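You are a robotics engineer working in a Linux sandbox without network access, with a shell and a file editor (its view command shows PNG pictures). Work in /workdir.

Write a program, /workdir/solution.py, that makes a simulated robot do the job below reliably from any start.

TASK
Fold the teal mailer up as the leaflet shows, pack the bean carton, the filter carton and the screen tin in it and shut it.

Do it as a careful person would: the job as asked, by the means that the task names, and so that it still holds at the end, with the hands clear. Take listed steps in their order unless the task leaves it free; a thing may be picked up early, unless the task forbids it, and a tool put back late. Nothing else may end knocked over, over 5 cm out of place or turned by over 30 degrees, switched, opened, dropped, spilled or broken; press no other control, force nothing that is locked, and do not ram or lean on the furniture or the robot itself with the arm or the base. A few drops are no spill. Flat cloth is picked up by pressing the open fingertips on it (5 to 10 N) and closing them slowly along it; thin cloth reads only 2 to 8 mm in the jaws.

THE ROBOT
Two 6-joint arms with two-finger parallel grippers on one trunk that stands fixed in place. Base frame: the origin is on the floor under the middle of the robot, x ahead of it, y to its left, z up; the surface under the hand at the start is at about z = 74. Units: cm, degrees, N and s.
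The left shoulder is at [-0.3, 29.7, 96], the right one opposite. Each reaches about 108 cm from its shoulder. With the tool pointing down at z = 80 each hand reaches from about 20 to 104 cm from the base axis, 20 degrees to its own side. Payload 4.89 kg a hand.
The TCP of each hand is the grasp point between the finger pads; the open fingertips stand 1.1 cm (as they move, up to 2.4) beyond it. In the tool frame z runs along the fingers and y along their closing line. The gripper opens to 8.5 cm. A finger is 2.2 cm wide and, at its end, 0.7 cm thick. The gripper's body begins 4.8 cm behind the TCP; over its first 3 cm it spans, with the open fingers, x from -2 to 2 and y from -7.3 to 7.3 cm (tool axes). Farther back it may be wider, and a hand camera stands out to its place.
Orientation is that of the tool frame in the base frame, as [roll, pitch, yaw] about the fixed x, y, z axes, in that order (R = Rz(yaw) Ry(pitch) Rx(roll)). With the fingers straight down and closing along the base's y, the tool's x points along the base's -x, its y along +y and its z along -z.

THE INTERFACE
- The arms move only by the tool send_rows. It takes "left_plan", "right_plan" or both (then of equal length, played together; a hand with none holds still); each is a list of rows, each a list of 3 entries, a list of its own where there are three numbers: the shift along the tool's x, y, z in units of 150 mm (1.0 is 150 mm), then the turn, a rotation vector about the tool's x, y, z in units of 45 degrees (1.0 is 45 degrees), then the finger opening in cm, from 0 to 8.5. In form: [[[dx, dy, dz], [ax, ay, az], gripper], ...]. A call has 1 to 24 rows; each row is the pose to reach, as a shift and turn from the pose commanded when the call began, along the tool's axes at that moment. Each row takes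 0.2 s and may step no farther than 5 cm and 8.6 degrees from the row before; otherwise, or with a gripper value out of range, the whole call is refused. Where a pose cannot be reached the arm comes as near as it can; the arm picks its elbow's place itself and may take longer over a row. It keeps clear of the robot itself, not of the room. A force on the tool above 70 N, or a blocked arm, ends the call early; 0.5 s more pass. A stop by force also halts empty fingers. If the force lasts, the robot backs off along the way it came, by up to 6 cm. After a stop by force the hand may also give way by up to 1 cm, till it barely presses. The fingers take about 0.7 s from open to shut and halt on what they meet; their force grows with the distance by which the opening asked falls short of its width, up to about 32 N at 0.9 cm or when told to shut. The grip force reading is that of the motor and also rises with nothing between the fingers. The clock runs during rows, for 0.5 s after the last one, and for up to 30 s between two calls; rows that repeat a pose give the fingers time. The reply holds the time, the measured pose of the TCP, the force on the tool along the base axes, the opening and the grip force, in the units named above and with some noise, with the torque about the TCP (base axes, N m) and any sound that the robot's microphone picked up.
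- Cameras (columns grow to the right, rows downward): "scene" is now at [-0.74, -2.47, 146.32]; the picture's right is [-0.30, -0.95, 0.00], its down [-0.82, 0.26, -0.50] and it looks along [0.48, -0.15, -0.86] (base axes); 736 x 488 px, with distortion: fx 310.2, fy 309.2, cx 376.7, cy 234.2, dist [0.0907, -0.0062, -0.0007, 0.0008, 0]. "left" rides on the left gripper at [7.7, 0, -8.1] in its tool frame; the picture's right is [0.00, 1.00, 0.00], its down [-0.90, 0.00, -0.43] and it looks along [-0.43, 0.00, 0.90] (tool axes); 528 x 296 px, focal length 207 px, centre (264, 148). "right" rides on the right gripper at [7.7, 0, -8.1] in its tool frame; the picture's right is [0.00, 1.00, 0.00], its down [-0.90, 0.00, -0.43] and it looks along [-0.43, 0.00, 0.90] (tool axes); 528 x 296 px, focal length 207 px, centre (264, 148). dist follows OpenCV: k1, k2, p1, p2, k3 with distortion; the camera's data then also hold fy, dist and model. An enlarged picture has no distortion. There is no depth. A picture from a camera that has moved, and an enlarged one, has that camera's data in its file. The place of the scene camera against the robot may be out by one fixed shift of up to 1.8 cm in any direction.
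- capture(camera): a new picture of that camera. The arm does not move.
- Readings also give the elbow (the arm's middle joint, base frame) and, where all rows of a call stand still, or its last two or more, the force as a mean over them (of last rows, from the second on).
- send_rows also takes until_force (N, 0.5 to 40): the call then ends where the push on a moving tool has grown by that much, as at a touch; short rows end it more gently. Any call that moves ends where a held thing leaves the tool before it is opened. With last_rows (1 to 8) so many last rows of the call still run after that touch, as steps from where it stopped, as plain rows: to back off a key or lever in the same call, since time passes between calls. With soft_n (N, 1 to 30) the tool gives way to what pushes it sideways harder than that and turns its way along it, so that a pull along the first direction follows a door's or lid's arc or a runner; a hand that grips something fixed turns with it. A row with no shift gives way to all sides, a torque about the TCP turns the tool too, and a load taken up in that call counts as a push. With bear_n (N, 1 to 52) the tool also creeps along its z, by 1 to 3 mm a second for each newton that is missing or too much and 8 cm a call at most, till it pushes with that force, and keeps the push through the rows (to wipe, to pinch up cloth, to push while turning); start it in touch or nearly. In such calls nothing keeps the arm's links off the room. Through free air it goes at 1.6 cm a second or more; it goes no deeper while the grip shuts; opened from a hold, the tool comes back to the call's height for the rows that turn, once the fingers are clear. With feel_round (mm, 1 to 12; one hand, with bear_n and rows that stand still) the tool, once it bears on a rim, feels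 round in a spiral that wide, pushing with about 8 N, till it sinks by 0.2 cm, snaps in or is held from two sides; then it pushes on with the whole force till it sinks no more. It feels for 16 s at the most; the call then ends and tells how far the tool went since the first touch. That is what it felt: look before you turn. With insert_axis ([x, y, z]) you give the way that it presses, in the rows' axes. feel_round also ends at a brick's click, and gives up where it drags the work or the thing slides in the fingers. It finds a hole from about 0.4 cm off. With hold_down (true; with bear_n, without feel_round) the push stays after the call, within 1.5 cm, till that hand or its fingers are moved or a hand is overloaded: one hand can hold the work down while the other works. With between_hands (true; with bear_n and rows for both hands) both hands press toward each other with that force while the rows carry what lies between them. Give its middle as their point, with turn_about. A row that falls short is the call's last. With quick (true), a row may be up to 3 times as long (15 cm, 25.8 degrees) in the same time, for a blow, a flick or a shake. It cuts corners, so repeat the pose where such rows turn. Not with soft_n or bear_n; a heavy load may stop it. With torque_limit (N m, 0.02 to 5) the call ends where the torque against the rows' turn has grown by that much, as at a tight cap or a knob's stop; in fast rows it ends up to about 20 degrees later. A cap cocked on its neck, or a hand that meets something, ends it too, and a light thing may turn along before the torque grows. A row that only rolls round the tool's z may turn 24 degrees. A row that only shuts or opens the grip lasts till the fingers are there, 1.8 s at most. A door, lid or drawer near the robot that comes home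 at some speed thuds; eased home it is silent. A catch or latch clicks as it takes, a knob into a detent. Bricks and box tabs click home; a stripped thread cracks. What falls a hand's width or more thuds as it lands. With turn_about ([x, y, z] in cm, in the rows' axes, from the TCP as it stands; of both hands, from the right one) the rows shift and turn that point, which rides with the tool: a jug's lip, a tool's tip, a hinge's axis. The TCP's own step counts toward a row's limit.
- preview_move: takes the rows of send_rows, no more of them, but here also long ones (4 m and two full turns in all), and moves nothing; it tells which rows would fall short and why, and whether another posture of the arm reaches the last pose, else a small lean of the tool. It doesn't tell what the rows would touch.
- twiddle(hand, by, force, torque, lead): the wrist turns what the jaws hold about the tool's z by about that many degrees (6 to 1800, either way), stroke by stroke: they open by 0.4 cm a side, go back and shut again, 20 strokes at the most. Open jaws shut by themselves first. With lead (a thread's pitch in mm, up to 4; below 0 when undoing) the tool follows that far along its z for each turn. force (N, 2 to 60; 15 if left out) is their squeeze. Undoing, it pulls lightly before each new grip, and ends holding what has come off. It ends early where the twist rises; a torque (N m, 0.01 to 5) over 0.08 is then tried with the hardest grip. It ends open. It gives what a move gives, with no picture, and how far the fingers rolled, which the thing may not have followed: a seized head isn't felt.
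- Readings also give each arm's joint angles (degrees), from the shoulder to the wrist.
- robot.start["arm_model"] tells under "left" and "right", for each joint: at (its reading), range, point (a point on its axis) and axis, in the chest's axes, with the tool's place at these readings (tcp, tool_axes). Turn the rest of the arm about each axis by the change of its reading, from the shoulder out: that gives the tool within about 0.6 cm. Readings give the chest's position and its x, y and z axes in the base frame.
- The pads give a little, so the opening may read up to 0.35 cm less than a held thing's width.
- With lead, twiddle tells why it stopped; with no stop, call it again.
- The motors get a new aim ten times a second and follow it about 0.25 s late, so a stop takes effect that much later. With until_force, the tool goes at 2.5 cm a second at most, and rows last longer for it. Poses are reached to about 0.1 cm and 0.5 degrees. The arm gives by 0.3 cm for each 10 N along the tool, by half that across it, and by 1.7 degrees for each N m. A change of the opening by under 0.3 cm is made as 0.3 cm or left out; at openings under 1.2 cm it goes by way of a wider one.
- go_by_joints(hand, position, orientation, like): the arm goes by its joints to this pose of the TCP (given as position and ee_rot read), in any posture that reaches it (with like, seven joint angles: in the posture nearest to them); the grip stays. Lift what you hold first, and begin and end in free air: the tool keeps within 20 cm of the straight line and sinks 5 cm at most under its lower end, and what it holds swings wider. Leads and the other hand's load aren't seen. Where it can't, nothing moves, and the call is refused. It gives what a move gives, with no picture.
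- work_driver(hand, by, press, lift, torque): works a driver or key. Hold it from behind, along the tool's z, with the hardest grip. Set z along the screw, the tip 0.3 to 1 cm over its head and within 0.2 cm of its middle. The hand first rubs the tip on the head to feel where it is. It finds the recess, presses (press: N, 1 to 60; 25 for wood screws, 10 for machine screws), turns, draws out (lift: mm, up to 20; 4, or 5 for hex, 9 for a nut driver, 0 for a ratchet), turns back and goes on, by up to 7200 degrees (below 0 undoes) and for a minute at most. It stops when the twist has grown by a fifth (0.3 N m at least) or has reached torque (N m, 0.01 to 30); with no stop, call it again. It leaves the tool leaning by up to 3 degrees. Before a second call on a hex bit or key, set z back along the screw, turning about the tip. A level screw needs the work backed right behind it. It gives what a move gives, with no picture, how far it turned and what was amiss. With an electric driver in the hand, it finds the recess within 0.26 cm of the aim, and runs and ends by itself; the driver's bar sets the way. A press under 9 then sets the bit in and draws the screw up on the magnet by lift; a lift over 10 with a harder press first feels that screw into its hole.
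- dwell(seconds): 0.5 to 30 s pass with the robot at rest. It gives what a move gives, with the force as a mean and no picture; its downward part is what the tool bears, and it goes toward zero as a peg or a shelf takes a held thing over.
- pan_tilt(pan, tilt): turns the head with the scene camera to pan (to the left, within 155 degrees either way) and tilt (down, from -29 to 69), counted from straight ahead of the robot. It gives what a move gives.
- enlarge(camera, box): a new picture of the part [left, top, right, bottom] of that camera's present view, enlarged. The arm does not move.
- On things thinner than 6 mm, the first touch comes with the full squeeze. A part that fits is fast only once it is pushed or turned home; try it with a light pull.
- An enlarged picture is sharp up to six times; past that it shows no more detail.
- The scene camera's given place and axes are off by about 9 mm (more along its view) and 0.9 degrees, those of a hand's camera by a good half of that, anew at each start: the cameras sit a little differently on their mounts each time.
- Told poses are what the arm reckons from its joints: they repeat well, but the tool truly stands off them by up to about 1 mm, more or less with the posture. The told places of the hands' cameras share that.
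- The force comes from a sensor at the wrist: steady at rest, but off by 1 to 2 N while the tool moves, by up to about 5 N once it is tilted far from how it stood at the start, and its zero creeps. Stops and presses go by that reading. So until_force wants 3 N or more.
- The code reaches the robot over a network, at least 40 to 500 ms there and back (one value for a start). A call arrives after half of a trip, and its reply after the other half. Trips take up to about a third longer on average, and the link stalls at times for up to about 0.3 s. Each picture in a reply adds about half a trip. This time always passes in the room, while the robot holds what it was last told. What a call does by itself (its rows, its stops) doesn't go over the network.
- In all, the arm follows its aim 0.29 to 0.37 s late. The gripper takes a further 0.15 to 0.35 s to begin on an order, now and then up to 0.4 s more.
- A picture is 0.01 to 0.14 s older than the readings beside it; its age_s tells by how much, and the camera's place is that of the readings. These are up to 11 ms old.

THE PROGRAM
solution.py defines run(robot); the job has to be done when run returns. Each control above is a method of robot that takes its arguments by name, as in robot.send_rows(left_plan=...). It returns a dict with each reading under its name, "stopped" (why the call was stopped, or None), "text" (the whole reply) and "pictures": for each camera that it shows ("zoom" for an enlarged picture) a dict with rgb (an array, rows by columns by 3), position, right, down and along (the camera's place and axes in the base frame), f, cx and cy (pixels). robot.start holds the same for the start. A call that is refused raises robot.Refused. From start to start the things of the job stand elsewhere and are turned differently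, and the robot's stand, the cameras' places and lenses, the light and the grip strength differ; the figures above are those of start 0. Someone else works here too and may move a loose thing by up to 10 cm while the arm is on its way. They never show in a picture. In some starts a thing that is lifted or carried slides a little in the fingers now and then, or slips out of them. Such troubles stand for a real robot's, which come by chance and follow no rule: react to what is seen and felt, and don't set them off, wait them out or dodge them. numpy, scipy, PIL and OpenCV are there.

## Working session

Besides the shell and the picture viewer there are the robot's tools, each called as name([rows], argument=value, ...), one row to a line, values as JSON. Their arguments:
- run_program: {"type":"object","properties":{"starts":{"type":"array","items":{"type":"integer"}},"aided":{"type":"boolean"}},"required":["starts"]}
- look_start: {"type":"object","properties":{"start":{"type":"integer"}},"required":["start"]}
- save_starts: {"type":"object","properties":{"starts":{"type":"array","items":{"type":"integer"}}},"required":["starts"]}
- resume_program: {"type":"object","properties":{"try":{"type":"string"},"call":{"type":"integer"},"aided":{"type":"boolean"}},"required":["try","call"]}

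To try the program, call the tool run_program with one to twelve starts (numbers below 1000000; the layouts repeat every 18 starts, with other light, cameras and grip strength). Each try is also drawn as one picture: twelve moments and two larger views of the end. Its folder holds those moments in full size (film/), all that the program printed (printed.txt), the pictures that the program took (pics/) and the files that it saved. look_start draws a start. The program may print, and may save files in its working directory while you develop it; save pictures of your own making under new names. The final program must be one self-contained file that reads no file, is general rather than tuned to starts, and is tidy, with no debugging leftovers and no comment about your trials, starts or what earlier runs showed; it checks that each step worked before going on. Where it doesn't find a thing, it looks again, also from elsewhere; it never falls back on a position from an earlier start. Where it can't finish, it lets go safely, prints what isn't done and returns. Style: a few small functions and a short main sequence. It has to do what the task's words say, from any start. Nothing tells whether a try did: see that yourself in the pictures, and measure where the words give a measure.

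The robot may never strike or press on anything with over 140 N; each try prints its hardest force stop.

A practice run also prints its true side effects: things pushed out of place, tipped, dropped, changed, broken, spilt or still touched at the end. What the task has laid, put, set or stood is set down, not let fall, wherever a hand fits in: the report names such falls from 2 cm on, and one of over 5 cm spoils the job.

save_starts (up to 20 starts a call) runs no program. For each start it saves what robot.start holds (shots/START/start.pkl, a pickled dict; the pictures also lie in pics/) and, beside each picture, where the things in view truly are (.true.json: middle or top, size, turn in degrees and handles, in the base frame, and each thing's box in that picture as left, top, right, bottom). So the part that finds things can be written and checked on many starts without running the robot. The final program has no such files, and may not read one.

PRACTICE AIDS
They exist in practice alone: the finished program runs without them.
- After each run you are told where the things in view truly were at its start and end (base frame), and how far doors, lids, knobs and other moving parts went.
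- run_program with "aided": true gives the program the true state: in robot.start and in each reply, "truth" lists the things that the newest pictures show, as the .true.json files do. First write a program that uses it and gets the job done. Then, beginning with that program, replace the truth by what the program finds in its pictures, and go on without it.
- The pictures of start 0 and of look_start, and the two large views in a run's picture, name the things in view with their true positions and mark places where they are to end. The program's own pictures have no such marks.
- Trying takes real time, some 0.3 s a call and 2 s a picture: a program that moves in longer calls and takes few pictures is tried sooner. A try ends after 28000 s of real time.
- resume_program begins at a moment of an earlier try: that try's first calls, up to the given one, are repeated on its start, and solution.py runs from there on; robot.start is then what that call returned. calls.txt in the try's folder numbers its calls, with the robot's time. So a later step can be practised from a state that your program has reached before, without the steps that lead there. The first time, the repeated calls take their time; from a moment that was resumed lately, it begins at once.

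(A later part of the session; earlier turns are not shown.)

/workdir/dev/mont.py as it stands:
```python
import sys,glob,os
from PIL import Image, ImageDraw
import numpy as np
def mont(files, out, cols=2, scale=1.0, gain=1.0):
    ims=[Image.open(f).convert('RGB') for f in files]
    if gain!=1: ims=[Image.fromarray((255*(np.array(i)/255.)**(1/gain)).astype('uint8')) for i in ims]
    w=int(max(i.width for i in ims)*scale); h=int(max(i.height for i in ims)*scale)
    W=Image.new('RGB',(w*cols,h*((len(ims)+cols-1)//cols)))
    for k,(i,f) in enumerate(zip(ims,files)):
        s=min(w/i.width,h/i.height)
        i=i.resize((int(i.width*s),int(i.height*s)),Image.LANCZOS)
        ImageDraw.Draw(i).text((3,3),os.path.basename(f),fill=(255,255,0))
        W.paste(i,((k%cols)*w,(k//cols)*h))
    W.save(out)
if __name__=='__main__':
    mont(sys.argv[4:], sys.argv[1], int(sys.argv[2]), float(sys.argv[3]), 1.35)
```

View /tmp/top.png

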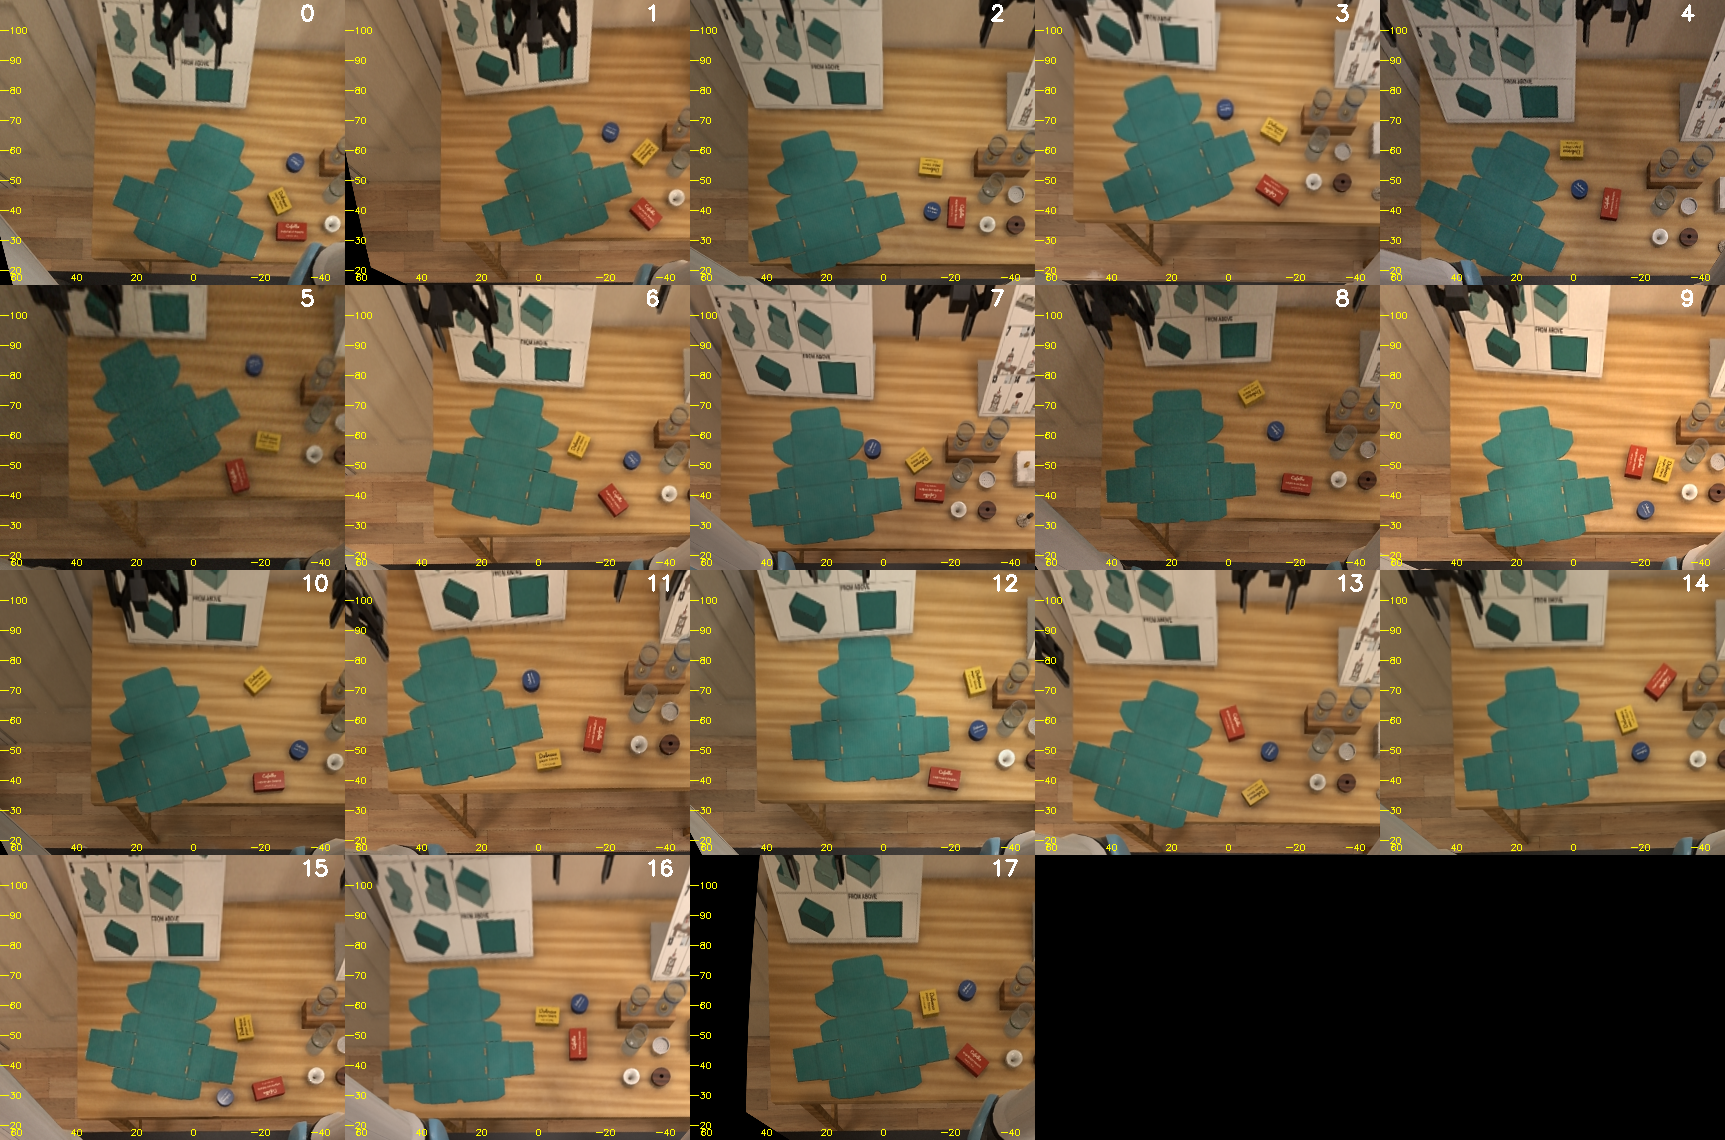

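View /workdir/start0/pics/000_scene.png

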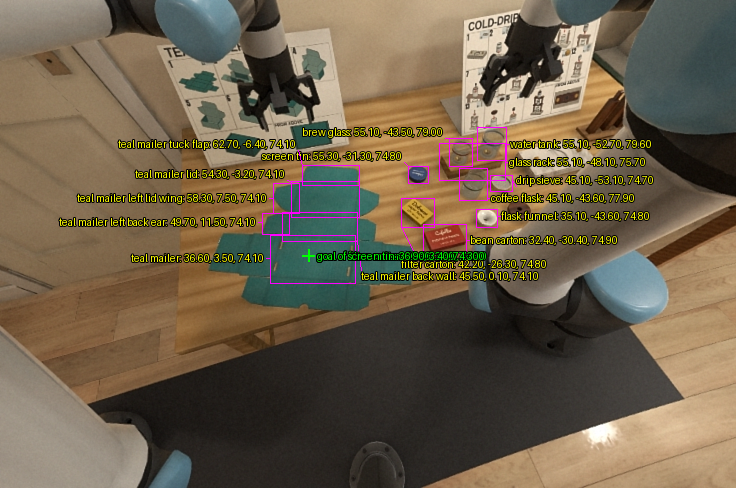

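```bash
cd /workdir; ls runs/002_start8/pics runs/003_start8/pics runs/004_start8/pics | grep png; for r in 017 020 021 026 027 028 029 030 031 032; do echo "== $r"; sed -n '/^def run/,$p' runs/${r}_start14/solution.py; done
```

```text
000_left.png
000_right.png
000_scene.png
000_left.png
000_right.png
000_scene.png
005_scene.png
006_zoom.png
007_zoom.png
008_zoom.png
009_zoom.png
010_zoom.png
012_scene.png
013_zoom.png
015_left.png
016_zoom.png
000_left.png
000_right.png
000_scene.png
005_scene.png
006_zoom.png
007_zoom.png
008_zoom.png
010_left.png
012_zoom.png
013_zoom.png
014_zoom.png
015_zoom.png
016_zoom.png
017_zoom.png
022_scene.png
023_zoom.png
== 017
def run(robot):
    g = setup(robot)
    fold_front(g); g.look(frame=True)
    fold_back(g); g.look(frame=True)
== 020
def run(robot):
    g = setup(robot); g.frame(45.1, 11.8, 5.7)
    g.gap['left'] = 3.2
    fold_back(g); g.look(frame=True)
== 021
def run(robot):
    g = setup(robot)
    clamp(g, 'right'); fold_ears(g, 'left'); g.go('left', park('left')); g.look(); unclamp(g, 'right'); g.go('right', park('right')); g.look(frame=True)
    clamp(g, 'left'); fold_ears(g, 'right'); g.go('right', park('right')); g.look()
== 026
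def run(robot):
    g = setup(robot)
    raise_side(g, 'right'); unclamp(g, 'left'); g.log('free', 'right'); prop_lid(g, 'left'); g.look((0, -3, 4), 130); lock_side(g, 'right')
    g.shift('left', (3, 9, 0)); g.shift('left', (0, 3, 10)); g.log('off', 'left'); g.look((0, -3, 4), 130)
== 027
def run(robot):
    g = setup(robot); h = 'right'; g.gap[h] = 0.0
    g.go('left', key((-1, 9, 11), aim(vec(0, -0.5, -0.86), -Y * -1 + 0 * X), 0))
    def see():
        pic = robot.capture(camera='left')['pictures']['left']; g.last = zoom(robot, 'left', pic, g.O + g.F @ vec(0, -8.5, 2), 170)
    see()
    for dz in (0.4, 0.4, 0.4, 0.4):
        g.shift(h, dz * Z); g.log('up', h)
    see()
    g.shift(h, -0.8 * Z, gap=2.8); g.log('open', h)
    p, R, _ = g.now(h)
    g.go(h, *[(p + Z * 0.25 * i, R, max(0, 2.8 - 0.4 * i)) for i in range(1, 8)]); g.shift(h, 0 * Z); g.log('close', h)
    see()
== 028
def run(robot):
    g = setup(robot); h = 'right'; g.gap[h] = 0.0; g.gap['left'] = 0.0
    g.shift(h, -1.5 * Z, until_force=4); g.log('down', h); print(g.last['text'])
    for _ in range(3):
        g.shift(h, -0.25 * Z); g.log('press', h); print([l for l in g.last['text'].split('\n') if not l.startswith(('left', 'right', 'chest', 'head', 'time'))])
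    g.shift(h, 0.75 * Z, gap=2.5); g.log('open', h)
    g.go(h, side_pinch(-1, 3.5, 2.5), side_pinch(-1, 3.5, 0)); g.shift(h, 0 * Z); g.log('pinch', h)
    g.go('left', key((-3, 24, 18), lean(Y, 25), 0))
    raise_side(g, 'left'); g.look((0, 3, 4), 130); lock_side(g, 'left')
    h = 'left'
    for dz in (0.5, 0.5, 0.5):
        g.shift(h, dz * Z); g.log('up', h)
    g.shift(h, -2 * Z, until_force=4); g.log('down', h)
    for _ in range(3):
        g.shift(h, -0.25 * Z); g.log('press', h); print([l for l in g.last['text'].split('\n') if not l.startswith(('left', 'right', 'chest', 'head', 'time'))])
    g.shift(h, 0.75 * Z, gap=2.5); g.shift(h, 12 * Z); g.log('open', h); g.look((0, 3, 4), 130)
== 029
def run(robot):
    g = setup(robot); g.gap['right'] = 0.0
    press_home(g, 'left'); let_go(g, 'left', 3, 3); hold_wall(g, 'left'); let_go(g, 'right', 3, 12)
    fold_tuck(g, 'right'); fold_wing(g, 'right'); g.look((3, 0, 10), 170)
    g.shift('right', (-6, -2, 8)); hold_wall(g, 'right'); let_go(g, 'left', 3, 9); g.shift('left', (4, 8, 6))
    fold_wing(g, 'left'); g.look((3, 0, 10), 170)
== 030
def run(robot):
    g = setup(robot); g.gap['left'] = 0.0
    fold_tuck(g, 'right'); fold_wing(g, 'right'); g.look((3, 0, 10), 170)
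    g.shift('right', (-8, -2, 8)); hold_wall(g, 'right'); let_go(g, 'left', 3, 9); g.shift('left', (4, 8, 6))
    fold_wing(g, 'left'); g.look((3, 0, 10), 170)
== 031
def run(robot):
    g = setup(robot); g.gap['right'] = 0.0
    let_go(g, 'right', 3, 8); k = rim_pin(-1)
    g.go('right', (k[0] + vec(-2, -3, 6), *k[1:]), (k[0] + Z, *k[1:])); g.shift('right', -2 * Z, until_force=4); g.shift('right', -0.45 * Z); g.log('pin', 'right')
    g.shift('left', (-2, 5, 16)); shut_lid(g, 'left'); g.shift('left', -0.3 * Z); g.last = g.r.dwell(seconds=5); g.log('shut', 'left'); g.log('pin', 'right')
    g.shift('left', 8 * Z); g.log('off', 'left'); g.shift('left', (0, 18, 5)); g.shift('right', (0, -10, 10)); g.last = g.r.dwell(seconds=10); g.look((0, 0, 5), 130)
== 032
def run(robot):
    g = setup(robot); g.shift('right', 0.8 * Z); bear(g, 'right', 22); g.log('pin', 'right')
    g.shift('left', (-2, 5, 16)); shut_lid(g, 'left'); g.last = g.r.dwell(seconds=5); g.log('shut', 'left'); g.log('pin', 'right')
    g.shift('left', 8 * Z); g.log('off', 'left'); g.shift('left', (0, 18, 5)); g.shift('right', (0, -10, 10)); g.last = g.r.dwell(seconds=10); g.look((0, 0, 5), 130)
```

View /workdir/runs/034_start14/film.png

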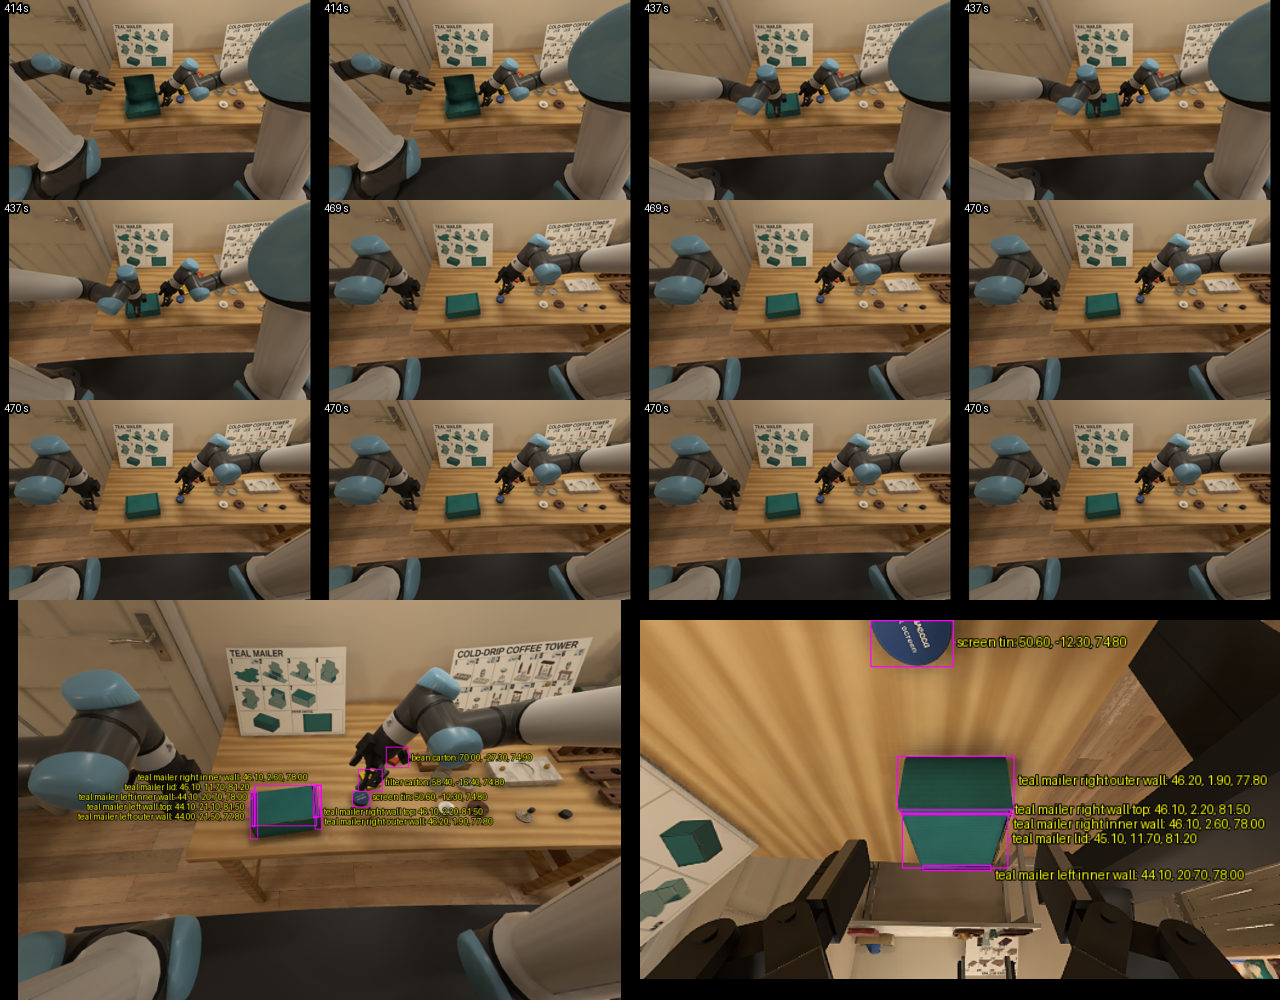

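```bash
cd /workdir; python3 dev/mont.py /tmp/m.png 2 1.0 runs/003_start8/pics/00[6-9]_zoom.png; for r in 017 020 021 026 028; do echo "== $r"; cut -c1-230 runs/${r}_start14/printed.txt; done
```

```text
== 017
touch l t 7.0 tip [1.64 2.99 0.91] F [ 0.34 -0.73  0.5 ] gap 8.51 |  @[45.3, 11.8, 74.1] -85.0 0
hold l t 9.4 tip [1.61 2.95 0.82] F [10.97  2.65 29.2 ] gap 8.56 |  @[45.3, 11.8, 74.1] -85.0 0
table r t 12.6 tip [-15.3   -5.26  -1.33] F [0.61 0.05 0.1 ] gap 5.04 |  @[45.2, 11.8, 74.1] -85.0 0
edge r t 14.0 tip [-14.5   -5.26  -1.29] F [-1.2  0.1 -0.2] gap 5.04 |  @[45.2, 11.8, 74.1] -85.0 0
   offset [-0.07 -0.04 -1.29]
lifted r t 16.2 tip [-14.19  -5.25   0.7 ] F [-8.82  1.27 -2.1 ] gap 5.04 | fw=16 @[45.2, 11.8, 74.1] -85.0 0
under r t 18.9 tip [-14.08  -5.38  -0.04] F [-10.39  -4.01   9.8 ] gap 4.88 | fw=14 @[45.3, 11.8, 74.1] -84.0 0
      hold [10.91  0.75 28.2 ]
top r t 33.0 tip [-2.16 -5.22  3.08] F [-5.79  0.41  8.  ] gap 4.99 | fw=146 lfe=-28 rfe=-28 @[45.2, 11.8, 74.1] -84.0 0
rest r t 34.7 tip [-8.55 -5.3   5.21] F [-0.35  0.53  0.4 ] gap 4.93 | fw=87 lfe=-12 rfe=-12 @[45.2, 11.8, 74.1] -84.0 0
LOOK fw=87 lfe=-12 rfe=-12 @[45.1, 11.8, 74.2] -84.0 0
touch r t 41.9 tip [-2.15  0.02  0.58] F [ 0.09 -0.11  1.9 ] gap 7.04 | fw=87 lfe=-12 rfe=-12 @[45.1, 11.8, 74.1] -84.0 0
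hold r t 44.2 tip [-2.09  0.07  0.38] F [-11.66  -2.8   28.5 ] gap 7.39 | fw=87 lfe=-12 rfe=-12 @[45.1, 11.8, 74.1] -84.0 0
table l t 47.2 tip [23.8  12.61  0.13] F [-0.95  2.41  4.6 ] gap 3.6 | fw=87 lfe=-12 rfe=-12 @[45.2, 11.8, 74.1] -84.0 0
edge l t 48.3 tip [23.77 12.6   0.21] F [-0.19 -1.79  6.2 ] gap 3.23 | fw=87 lfe=-12 rfe=-12 @[45.2, 11.8, 74.1] -84.0 0
   offset [-0.02  0.21  0.21]
lifted l t 50.4 tip [23.36 12.66  2.11] F [-0.12 -0.19 -0.1 ] gap 3.2 | fw=87 lfe=-12 rfe=-12 @[45.2, 11.8, 74.1] -84.0 0
under l t 53.2 tip [23.27 12.71  0.97] F [-0.09  0.11 -0.6 ] gap 3.2 | fw=87 lfe=-12 rfe=-12 @[45.2, 11.8, 74.1] -84.0 0
      hold [-8.82 -2.59 28.4 ]
LOOK fw=87 lfe=-12 rfe=-12 @[45.2, 11.8, 74.1] -84.0 0
a 25 l t 55.0 tip [21.43 11.98  4.95] F [ 0.2  -0.02 -1.3 ] gap 3.2 | fw=87 lfe=-12 rfe=-12 @[45.2, 11.8, 74.1] -84.0 0
a 50 l t 56.5 tip [17.17 11.68 10.76] F [ 0.72  0.13 -1.1 ] gap 3.2 | fw=87 lfe=-12 rfe=-12 @[45.2, 11.8, 74.1] -84.0 0
a 100 l t 59.1 tip [ 4.56 11.28 14.58] F [ 0.6  -0.06 -1.3 ] gap 3.2 | fw=87 lfe=-12 rfe=-12 @[45.2, 11.8, 74.1] -84.0 0
rest l t 64.5 tip [18.95 11.76  9.16] F [ 0.55 -0.46 -0.9 ] gap 3.2 | fw=87 lfe=-12 rfe=-12 @[45.2, 11.8, 74.1] -84.0 0
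near l t 68.6 tip [11.07  5.12  2.82] F [-0.14 -0.39 -0.8 ] gap 0.0 | fw=87 lfe=-12 rfe=-12 @[45.2, 11.8, 74.1] -84.0 0
b 75 l t 69.9 tip [8.37 5.13 5.22] F [ 0.01  0.1  -1.1 ] gap 0.0 | fw=87 lfe=-12 rfe=-12 @[45.2, 11.8, 74.1] -84.0 0
      hold [-6.3  -2.56 28.1 ]
b 110 l t 71.3 tip [4.42 5.07 5.48] F [-0.02 -0.2  -0.7 ] gap 0.0 | fw=87 lfe=-12 rfe=-12 @[45.2, 11.8, 74.1] -84.0 0
      hold [-6.18 -2.37 28.4 ]
b 130 l t 72.4 tip [2.41 5.14 4.45] F [ 0.37 -0.34 -0.8 ] gap 0.0 | fw=87 lfe=-12 rfe=-12 @[45.2, 11.8, 74.1] -84.0 0
      hold [-6.4  -2.54 28.4 ]
b 150 l t 73.5 tip [1.24 5.11 3.19] F [-0.13 -0.29 -1.  ] gap 0.0 | fw=87 lfe=-12 rfe=-12 @[45.2, 11.8, 74.1] -84.0 0
      hold [-6.35 -2.05 27.8 ]
top l t 83.2 tip [1.24 5.12 3.19] F [-0.24 -0.38 -1.  ] gap 0.0 | fw=87 lfe=-12 rfe=-12 @[45.3, 11.8, 74.1] -84.0 0
LOOK fw=87 lfe=-12 rfe=-12 @[45.3, 11.8, 74.1] -84.0 0
rest l t 86.2 tip [16.82  5.08  4.85] F [-0.24 -0.38 -1.2 ] gap 0.0 | fw=87 lfe=-12 rfe=-12 @[45.3, 11.8, 74.1] -84.0 0
   stopped: 89.5 stopped in row 3 (right hand): the held thing left the tool; the commanded pose is now the measured one
LOOK fw=87 lfe=-12 rfe=-12 @[45.3, 11.8, 74.2] -84.0 0
== 020
touch r t 41.9 tip [-2.12  0.12  0.58] F [-0.86  0.49  2.2 ] gap 7.04 | fw=87 lfe=-12 rfe=-12 @[45.1, 11.8, 74.1] -84.0 0
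hold r t 44.2 tip [-2.07  0.18  0.4 ] F [-11.37  -3.19  28.4 ] gap 7.36 | fw=87 lfe=-12 rfe=-12 @[45.1, 11.8, 74.1] -84.0 0
table l t 47.6 tip [24.64 12.81  0.  ] F [0.84 0.32 2.2 ] gap 3.17 | fw=87 lfe=-12 rfe=-12 @[45.2, 11.8, 74.1] -84.0 0
edge 7.2 l t 50.8 tip [24.01 12.56  0.12] F [ 6.4   2.68 -0.2 ] gap 3.17 | fw=87 lfe=-12 rfe=-12 @[45.2, 11.8, 74.1] -84.0 0
   offset [0.23 0.13 0.03]
lifted l t 53.5 tip [23.82 12.53  2.28] F [ 6.06  2.31 -0.4 ] gap 3.17 | bw=5 fw=87 lfe=-12 llw=1 l=4 rfe=-12 @[45.2, 11.8, 74.1] -84.0 0
under l t 56.2 tip [23.77 12.59  1.1 ] F [ 5.64  5.17 -0.5 ] gap 3.12 | bw=3 fw=87 lfe=-12 llw=7 l=4 rfe=-12 @[45.2, 11.8, 74.1] -84.0 0
      hold [-10.04  -2.92  28.2 ]
LOOK bw=3 fw=87 lfe=-12 llw=7 l=4 rfe=-12 @[45.2, 11.8, 74.1] -84.0 0
a 25 l t 58.1 tip [21.61 11.98  5.19] F [ 4.27  1.48 -1.1 ] gap 3.17 | bw=14 fw=87 lfe=-12 llw=6 l=18 rfe=-12 @[45.2, 11.8, 74.1] -84.0 0
a 50 l t 59.5 tip [17.2  11.61 10.96] F [ 1.88 -0.29 -2.2 ] gap 3.17 | bw=40 fw=87 lfe=-12 llw=5 l=17 rfe=-12 @[45.2, 11.8, 74.1] -84.0 0
a 100 l t 61.2 tip [ 4.5  11.32 14.69] F [ 1.62 -0.87 -1.3 ] gap 3.17 | bw=93 fw=87 lfe=-12 llw=3 l=14 rfe=-12 @[45.2, 11.8, 74.1] -84.0 0
rest l t 66.6 tip [18.91 11.76  9.4 ] F [ 0.45 -0.55 -1.1 ] gap 3.17 | bw=44 fw=87 lfe=-12 llw=1 l=6 rfe=-12 @[45.2, 11.8, 74.1] -84.0 0
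near l t 71.6 tip [11.08  5.02  3.05] F [ 0.12  0.19 -0.7 ] gap 0.0 | bw=56 fw=87 lfe=-12 llw=1 l=6 rfe=-12 @[45.2, 11.8, 74.1] -84.0 0
b 75 l t 72.9 tip [8.3  5.01 5.34] F [ 0.96 -0.5  -2.  ] gap 0.0 | bw=73 fw=87 lfe=-12 llw=1 l=6 rfe=-12 @[45.2, 11.8, 74.1] -84.0 0
      hold [-7.33 -2.99 27.6 ]
b 110 l t 74.2 tip [4.37 5.   5.59] F [ 3.88 -0.39 -1.4 ] gap 0.0 | bw=109 fw=87 lfe=-12 llw=1 l=5 rfe=-12 @[45.2, 11.8, 74.1] -84.0 0
      hold [-7.33 -2.99 27.9 ]
b 130 l t 75.4 tip [2.87 5.02 4.93] F [12.53 -1.35  4.9 ] gap 0.0 | bw=124 fw=87 lfe=-12 llw=1 l=-22 rfe=-12 @[45.2, 11.8, 74.1] -84.0 0
      hold [-9.23 -2.9  27.2 ]
b 150 l t 76.5 tip [1.72 5.03 3.92] F [11.58  0.25 13.9 ] gap 0.0 | bw=140 fw=87 lbe=-9 lfe=-12 llw=1 l=-53 rbe=-9 rfe=-12 @[45.2, 11.8, 74.1] -84.0 0
      hold [-8.85 -3.04 27.4 ]
top l t 86.2 tip [1.58 5.03 3.76] F [ 9.01  0.71 10.5 ] gap 0.0 | bw=142 fw=87 lbe=-15 lfe=-12 llw=1 l=-57 rbe=-15 rfe=-12 @[45.2, 11.8, 74.1] -84.0 0
LOOK bw=142 fw=87 lbe=-15 lfe=-12 llw=1 l=-57 rbe=-15 rfe=-12 @[45.2, 11.8, 74.1] -84.0 0
rest l t 90.3 tip [16.9   5.05  5.17] F [ 0.18 -0.22 -0.6 ] gap 0.0 | bw=76 fw=87 lbe=-1 lfe=-12 llw=1 l=-29 rbe=-1 rfe=-12 @[45.2, 11.8, 74.1] -84.0 0
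   stopped: 93.3 stopped in row 1 (right hand): the held thing left the tool; the commanded pose is now the measured one
LOOK bw=76 fw=87 lbe=-1 lfe=-12 llw=1 l=-29 rbe=-1 rfe=-12 @[45.2, 11.8, 74.1] -84.0 0
== 021
clamp r t 105.9 tip [-5.86 -4.5   4.3 ] F [ 0.97 -0.3  -0.3 ] gap 0.29 | bw=75 fw=89 lfe=-12 l=-30 rbe=-1 rfe=-12 @[45.2, 11.8, 74.2] -84.0 0
ear 1 45 l t 110.5 tip [ 4.13 15.73  3.02] F [ 1.61  0.94 -1.1 ] gap 4.51 | bw=93 fw=90 lbe=38 lfe=-12 llw=1 rbe=-1 rfe=-12 @[45.2, 11.8, 74.2] -84.0 0
ear 1 90 l t 111.9 tip [ 2.22 13.41  3.99] F [ 0.55  1.45 -0.7 ] gap 4.51 | bw=92 fw=90 lbe=87 lfe=-12 llw=1 rbe=-1 rfe=-12 @[45.2, 11.8, 74.2] -84.0 0
ear 1 150 l t 113.4 tip [2.56 9.86 4.  ] F [-0.25  1.43  0.1 ] gap 4.51 | bw=77 fw=89 lbe=131 lfe=-12 llw=1 l=-29 rfe=-12 @[45.3, 11.7, 74.2] -84.0 1
rest l t 124.1 tip [ 3.   17.68 11.53] F [ 0.16 -0.42 -0.6 ] gap 4.56 | bw=73 fw=89 lbe=77 llw=1 rbe=-1 rfe=-12 @[45.2, 11.8, 74.2] -84.0 0
ear -1 45 l t 128.2 tip [-4.68 15.92  3.93] F [-2.5   0.16 -0.2 ] gap 4.51 | bw=72 fw=89 lbe=77 lfe=30 rbe=-1 rfe=-12 @[45.4, 11.7, 74.2] -85.0 1
ear -1 90 l t 129.5 tip [-2.35 13.34  3.97] F [-0.78  1.19  0.1 ] gap 4.51 | bw=72 fw=89 lbe=77 lfe=87 rbe=-1 rfe=-12 @[45.3, 11.7, 74.2] -85.0 0
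ear -1 150 l t 131.1 tip [-2.73  9.85  3.99] F [ 0.36  1.47 -0.3 ] gap 4.51 | bw=71 fw=89 lbe=77 lfe=144 rbe=-1 rfe=-12 @[45.2, 11.8, 74.2] -84.0 1
rest l t 141.6 tip [-3.12 17.86 12.  ] F [ 0.02  0.2  -0.3 ] gap 4.56 | bw=71 fw=89 lbe=77 lfe=85 rbe=-1 rfe=-12 @[45.2, 11.8, 74.2] -84.0 0
LOOK bw=71 fw=89 lbe=77 lfe=85 l=-29 rbe=-1 rfe=-12 @[45.2, 11.8, 74.2] -84.0 0
LOOK lbe=77 lfe=85 llw=1 rbe=-1 rfe=-12 @[45.2, 11.8, 74.1] -84.0 0
clamp l t 156.5 tip [-6.07  4.5   4.33] F [ 0.63 -0.67 -0.1 ] gap 0.29 | bw=71 fw=90 lbe=77 lfe=85 llw=1 l=-29 rfe=-12 @[45.0, 11.7, 74.2] -84.0 0
ear 1 45 r t 160.8 tip [  4.25 -15.84   3.04] F [ 1.38 -1.25 -1.6 ] gap 4.48 | bw=92 fw=90 lbe=77 lfe=85 rbe=33 rfe=-12 @[45.0, 11.7, 74.2] -85.0 0
ear 1 90 r t 162.1 tip [  2.3  -13.43   4.  ] F [ 1.19 -1.13 -0.7 ] gap 4.48 | bw=92 fw=90 lbe=77 lfe=85 rbe=86 rfe=-12 @[45.0, 11.8, 74.2] -84.0 0
ear 1 150 r t 163.7 tip [ 2.74 -9.89  4.05] F [ 0.23 -0.73  0.5 ] gap 4.51 | bw=75 fw=90 lbe=77 lfe=85 rbe=133 rfe=-12 @[45.1, 11.8, 74.2] -84.0 0
rest r t 174.4 tip [  3.04 -17.69  11.56] F [ 0.   0.  -0.6] gap 4.51 | bw=71 fw=90 lbe=77 lfe=85 rbe=77 @[45.0, 11.7, 74.2] -84.0 0
ear -1 45 r t 178.5 tip [ -4.57 -15.97   3.99] F [-2.02 -0.09 -0.1 ] gap 4.51 | bw=71 fw=90 lbe=77 lfe=85 rbe=77 rfe=34 @[45.2, 11.9, 74.2] -83.0 0
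ear -1 90 r t 179.8 tip [ -2.25 -13.37   4.02] F [-0.13 -1.19  0.2 ] gap 4.51 | bw=71 fw=90 lbe=77 lfe=85 rbe=77 rfe=87 @[45.1, 11.8, 74.2] -84.0 0
ear -1 150 r t 181.3 tip [-2.62 -9.91  4.  ] F [ 1.08 -1.22  0.1 ] gap 4.51 | bw=71 fw=90 lbe=77 lfe=85 rbe=77 rfe=141 @[45.0, 11.8, 74.2] -84.0 0
rest r t 191.9 tip [ -3.01 -17.89  12.07] F [-0.1   0.01 -0.1 ] gap 4.51 | bw=71 fw=90 lbe=77 lfe=85 rbe=77 rfe=83 @[45.0, 11.7, 74.2] -84.0 0
LOOK bw=71 fw=90 lbe=77 lfe=85 llw=1 l=-29 rbe=77 rfe=83 @[45.0, 11.7, 74.2] -84.0 0
== 026
under r t 196.4 tip [ -3.11 -25.17   2.35] F [ 0.28 -0.23 -0.8 ] gap 0.0 | bw=70 fw=90 lbe=77 lfe=85 low=9 rfe=83 @[45.1, 11.9, 75.7] -84.0 9
down r t 198.2 tip [ -3.07 -24.46   2.44] F [ 0.31 -2.75 -0.2 ] gap 0.0 | bw=70 fw=90 lbe=77 lfe=85 low=1 rbe=77 rfe=83 riw=8 row=10 rwt=8 @[45.1, 11.9, 74.2] -84.0 0
over r t 202.3 tip [-3.14 -8.06  7.53] F [-1.2   0.03  3.  ] gap 5.84 | bw=69 fw=90 lbe=77 lfe=85 rbe=98 rfe=90 riw=27 row=90 rwt=61 @[45.1, 11.8, 74.2] -84.0 0
free r t 205.2 tip [-3.16 -8.08  7.52] F [ 1.08 -0.21  2.3 ] gap 5.84 | bw=69 fw=90 lbe=77 lfe=85 rbe=98 rfe=90 riw=28 row=90 rwt=61 @[45.1, 11.8, 74.1] -84.0 0
behind l t 210.5 tip [17.88 11.81  8.43] F [ 0.6  -0.06 -1.1 ] gap 3.2 | bw=69 fw=89 lbe=77 llw=1 l=-29 rbe=97 rfe=90 riw=28 row=89 rwt=61 @[45.2, 11.9, 74.1] -84.0 0
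propped l t 213.3 tip [ 8.07 11.32 14.39] F [ 1.31  0.06 -1.4 ] gap 3.2 | bw=92 fw=89 llw=1 l=-20 rbe=90 rfe=89 riw=26 row=89 rwt=63 @[44.4, 12.1, 74.1] -79.0 0
LOOK bw=92 fw=89 llw=1 l=-20 rbe=90 rfe=89 riw=26 row=89 rwt=64 @[44.4, 12.1, 74.1] -79.0 0
(65, 40) r t 214.6 tip [-3.2  -8.1   6.45] F [-0.3   0.03  2.3 ] gap 5.84 | bw=91 fw=88 llw=1 l=-20 rbe=90 rfe=89 riw=27 row=89 rwt=77 @[44.3, 12.1, 74.1] -79.0 0
(70, 50) r t 216.1 tip [-3.14 -8.12  5.57] F [-0.09  0.11  2.1 ] gap 5.25 | bw=91 fw=88 llw=1 l=-21 rbe=90 rfe=90 riw=30 row=89 rwt=87 @[44.2, 11.9, 74.1] -78.0 0
(75, 60) r t 217.7 tip [-3.15 -8.34  4.82] F [-0.3   0.94  2.2 ] gap 4.48 | bw=91 fw=88 llw=1 l=-22 rbe=90 rfe=89 riw=33 row=89 rwt=98 @[44.2, 11.8, 74.1] -77.0 0
(80, 67) r t 219.2 tip [-3.14 -8.55  4.13] F [-0.53 -0.25  3.5 ] gap 3.65 | bw=91 fw=88 llw=1 l=-22 rbe=90 rfe=90 riw=46 row=89 rwt=98 @[44.1, 11.8, 74.1] -77.0 0
(85, 73) r t 220.8 tip [-3.14 -8.87  3.6 ] F [0.01 0.1  3.3 ] gap 2.69 | bw=91 fw=88 llw=1 l=-22 rbe=90 rfe=90 riw=60 row=89 rwt=98 @[44.2, 11.9, 74.1] -78.0 0
(88, 81) r t 222.5 tip [-3.17 -9.07  3.46] F [0.16 3.4  8.  ] gap 2.32 | bw=91 fw=88 llw=1 l=-19 rbe=90 rfe=90 riw=66 row=89 rwt=97 @[44.4, 11.7, 74.1] -79.0 0
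pinch r t 224.6 tip [-3.07 -9.26  3.47] F [-0.79  6.82 15.4 ] gap 2.21 | bw=91 fw=88 llw=1 l=-14 rbe=90 rfe=90 riw=67 row=89 rwt=96 @[44.8, 11.5, 74.1] -82.0 0
off l t 227.3 tip [11.07 23.39 24.43] F [ 0.49 -0.15 -1.2 ] gap 3.2 | bw=91 fw=88 lfe=85 llw=1 l=-25 rbe=90 rfe=90 riw=68 row=89 rwt=95 @[45.0, 11.4, 74.1] -83.0 0
LOOK bw=91 fw=88 lfe=85 llw=1 l=-25 rbe=90 rfe=90 riw=68 row=89 rwt=95 @[45.0, 11.4, 74.1] -83.0 0
== 028
down r t 242.5 tip [-3.27 -9.45  4.48] F [-0.09  0.11  1.6 ] gap 0.96 | fw=88 lbe=76 lfe=85 llw=1 rbe=90 rfe=90 riw=101 row=90 rwt=80 @[45.1, 11.6, 74.1] -84.0 0
time: 242.5
left_position: [42.81, 21.33, 87.1]
left_ee_rot: [-179.8, 30.3, 97.2]
left_wrist_force: [0.8, 0.2, -0.9]
left_wrist_torque: [-0.1, 0.11, -0.06]
left_finger_gap: 0.0
left_gripper_force: 24.9
left_joint angles: [-8.1, -1.3, 0.0, 142.1, 140.0, 59.7, -91.1]
left_elbow: [5.1, 41.2, 138.51]
right_position: [42.83, 1.87, 80.9]
right_ee_rot: [-179.7, 0.0, -173.8]
right_wrist_force: [-0.1, 0.1, 1.6]
right_wrist_torque: [-0.03, -0.06, 0.01]
right_finger_gap: 0.96
right_gripper_force: 16.9
right_joint angles: [36.5, 26.8, 0.0, 110.5, 137.1, 90.2, 30.4]
right_elbow: [20.99, -30.02, 133.89]
right joints allow a turn about the tool's z of: [140.0, -200.0]
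chest position: [-0.01, 0.0, 96.01]
chest axes: [[1.0, 0.0, 0.0], [0.0, 1.0, 0.0], [0.0, 0.0, 1.0]]
head pan, tilt: [-1.0, 53.5]
stopped in row 1 (right hand): the force on the tool changed by as much as was asked; the commanded pose now lies on the row's line, as far along as the tool got
press r t 243.5 tip [-3.28 -9.45  4.48] F [-1.29 -0.77  5.9 ] gap 0.96 | fw=88 lbe=76 lfe=85 llw=1 rbe=90 rfe=90 riw=101 row=90 rwt=80 @[45.1, 11.6, 74.1] -84.0 0
[]
press r t 244.4 tip [-3.28 -9.43  4.48] F [-2.89 -1.71 12.3 ] gap 0.96 | fw=88 lbe=76 lfe=85 llw=1 rbe=90 rfe=90 riw=101 row=90 rwt=80 @[45.1, 11.6, 74.1] -84.0 0
[]
   TEXT 245.3 ['heard: click, click']
press r t 245.3 tip [-3.28 -9.42  4.47] F [-3.87 -2.41 17.8 ] gap 0.96 | fw=88 lbe=76 lfe=85 llw=1 rbe=90 rfe=90 riw=101 row=90 rwt=80 @[45.1, 11.6, 74.1] -84.0 0
['heard: click, click']
open r t 247.0 tip [-3.28 -9.42  4.47] F [ 0.1  -0.01  0.6 ] gap 2.48 | fw=88 lbe=76 lfe=85 llw=1 rbe=90 rfe=90 riw=100 row=90 rwt=80 @[45.1, 11.6, 74.1] -84.0 0
pinch r t 249.4 tip [-3.06 -9.42  3.53] F [-0.07  0.31  0.9 ] gap 0.96 | bw=90 fw=88 lbe=76 lfe=85 llw=1 rbe=90 rfe=90 riw=100 row=90 rwt=80 @[45.1, 11.6, 74.2] -84.0 0
under l t 254.7 tip [-3.13 25.06  2.37] F [ 0.73  0.23 -0.7 ] gap 0.0 | bw=90 fw=88 rbe=90 rfe=90 riw=100 row=90 rwt=80 @[45.1, 11.4, 75.6] -84.0 9
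down l t 256.5 tip [-3.14 24.35  2.41] F [ 0.76  2.43 -0.9 ] gap 0.0 | bw=90 fw=88 liw=8 low=11 lwt=9 rbe=90 rfe=90 riw=100 row=90 rwt=80 @[45.1, 11.5, 74.2] -84.0 0
over l t 260.6 tip [-3.07  7.99  7.59] F [0.11 0.09 1.5 ] gap 5.84 | fw=88 lbe=90 lfe=90 liw=12 low=90 lwt=72 rbe=90 rfe=90 riw=100 row=90 rwt=80 @[45.0, 11.6, 74.2] -84.0 0
LOOK fw=88 lbe=90 lfe=90 liw=12 llw=1 low=90 lwt=72 rfe=90 riw=100 row=90 rwt=80 @[45.0, 11.6, 74.2] -84.0 0
(65, 40) l t 262.0 tip [-3.06  8.02  6.49] F [ 0.59 -0.16  1.7 ] gap 5.84 | fw=88 lbe=90 lfe=90 liw=12 llw=1 low=90 lwt=87 rfe=90 riw=100 row=90 rwt=80 @[45.0, 11.6, 74.2] -84.0 0
(70, 50) l t 263.5 tip [-3.06  8.04  5.67] F [ 0.97 -0.3   2.1 ] gap 5.28 | bw=87 fw=88 lbe=89 lfe=89 liw=14 low=88 lwt=99 rfe=90 riw=100 row=90 rwt=80 @[45.0, 11.6, 74.2] -84.0 0
(75, 60) l t 265.2 tip [-3.11  8.2   4.85] F [-0.81 -1.02  2.7 ] gap 4.4 | bw=87 fw=88 lbe=89 lfe=89 liw=30 low=89 lwt=98 rfe=90 riw=100 row=90 rwt=80 @[45.0, 11.6, 74.2] -84.0 0
(80, 67) l t 266.7 tip [-3.08  8.44  4.15] F [ 0.05 -1.41  2.  ] gap 3.65 | bw=87 fw=88 lbe=89 lfe=89 liw=43 low=89 lwt=98 rfe=90 riw=100 row=90 rwt=80 @[45.0, 11.6, 74.2] -84.0 0
(85, 73) l t 268.3 tip [-3.1   8.71  3.6 ] F [-0.15 -2.4   0.2 ] gap 2.88 | bw=87 fw=88 lbe=89 lfe=90 liw=55 low=89 lwt=98 rfe=90 riw=100 row=90 rwt=80 @[45.0, 11.6, 74.2] -84.0 0
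(88, 81) l t 269.9 tip [-3.09  9.01  3.3 ] F [-1.33 -4.08  2.2 ] gap 2.21 | bw=87 fw=88 lbe=90 lfe=90 liw=65 low=89 lwt=97 rfe=90 riw=100 row=90 rwt=80 @[45.0, 11.7, 74.2] -84.0 0
pinch l t 272.1 tip [-3.07  9.13  3.31] F [ -1.58 -10.29  13.7 ] gap 2.11 | bw=87 fw=88 lbe=90 lfe=90 liw=69 low=89 lwt=95 rfe=90 riw=100 row=90 rwt=80 @[45.0, 11.8, 74.2] -84.0 0
up l t 273.4 tip [-3.08  9.31  3.38] F [ 0.76 -8.12  0.7 ] gap 1.92 | bw=87 fw=88 lbe=89 lfe=90 liw=80 low=89 lwt=86 rfe=90 riw=100 row=90 rwt=80 @[45.0, 11.8, 74.2] -84.0 0
up l t 274.4 tip [-3.1   9.53  3.78] F [-0.26  0.43 -1.8 ] gap 0.91 | bw=87 fw=88 lbe=90 lfe=90 liw=109 low=90 lwt=71 rfe=90 riw=100 row=90 rwt=80 @[45.1, 11.6, 74.3] -84.0 0
up l t 275.3 tip [-3.1   9.54  4.19] F [ 0.36  0.57 -4.3 ] gap 0.91 | bw=87 fw=88 lbe=90 lfe=90 liw=110 low=90 lwt=70 rfe=90 riw=100 row=90 rwt=80 @[45.1, 11.7, 74.5] -84.0 1
down l t 276.7 tip [-3.04  9.49  3.58] F [-0.07  0.31  0.1 ] gap 0.91 | bw=87 fw=88 lbe=90 lfe=90 liw=108 low=90 lwt=72 rfe=90 riw=100 row=90 rwt=80 @[45.1, 11.6, 74.2] -84.0 0
press l t 277.6 tip [-3.05  9.49  3.58] F [1.63 0.23 5.2 ] gap 0.91 | bw=87 fw=88 lbe=90 lfe=90 liw=108 low=90 lwt=72 rfe=90 riw=100 row=90 rwt=80 @[45.1, 11.6, 74.2] -84.0 0
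[]
press l t 278.6 tip [-3.06  9.48  3.57] F [-2.97  1.42 14.6 ] gap 0.91 | bw=87 fw=88 lbe=90 lfe=90 liw=108 low=90 lwt=72 rfe=90 riw=100 row=90 rwt=80 @[45.1, 11.6, 74.2] -84.0 0
[]
press l t 279.5 tip [-3.05  9.48  3.56] F [-1.63  1.68 18.9 ] gap 0.91 | bw=87 fw=88 lbe=90 lfe=90 liw=107 low=90 lwt=73 rfe=90 riw=100 row=90 rwt=80 @[45.1, 11.6, 74.2] -84.0 0
[]
open l t 282.4 tip [-3.18  9.5  15.55] F [ 0.22  0.18 -0.3 ] gap 2.53 | bw=87 fw=88 lfe=90 liw=102 llw=1 lwt=78 rfe=90 riw=100 row=90 rwt=80 @[45.1, 11.6, 74.2] -84.0 0
LOOK bw=87 fw=88 lfe=90 liw=102 llw=1 lwt=78 rfe=90 riw=100 row=90 rwt=80 @[45.1, 11.6, 74.2] -84.0 0
```

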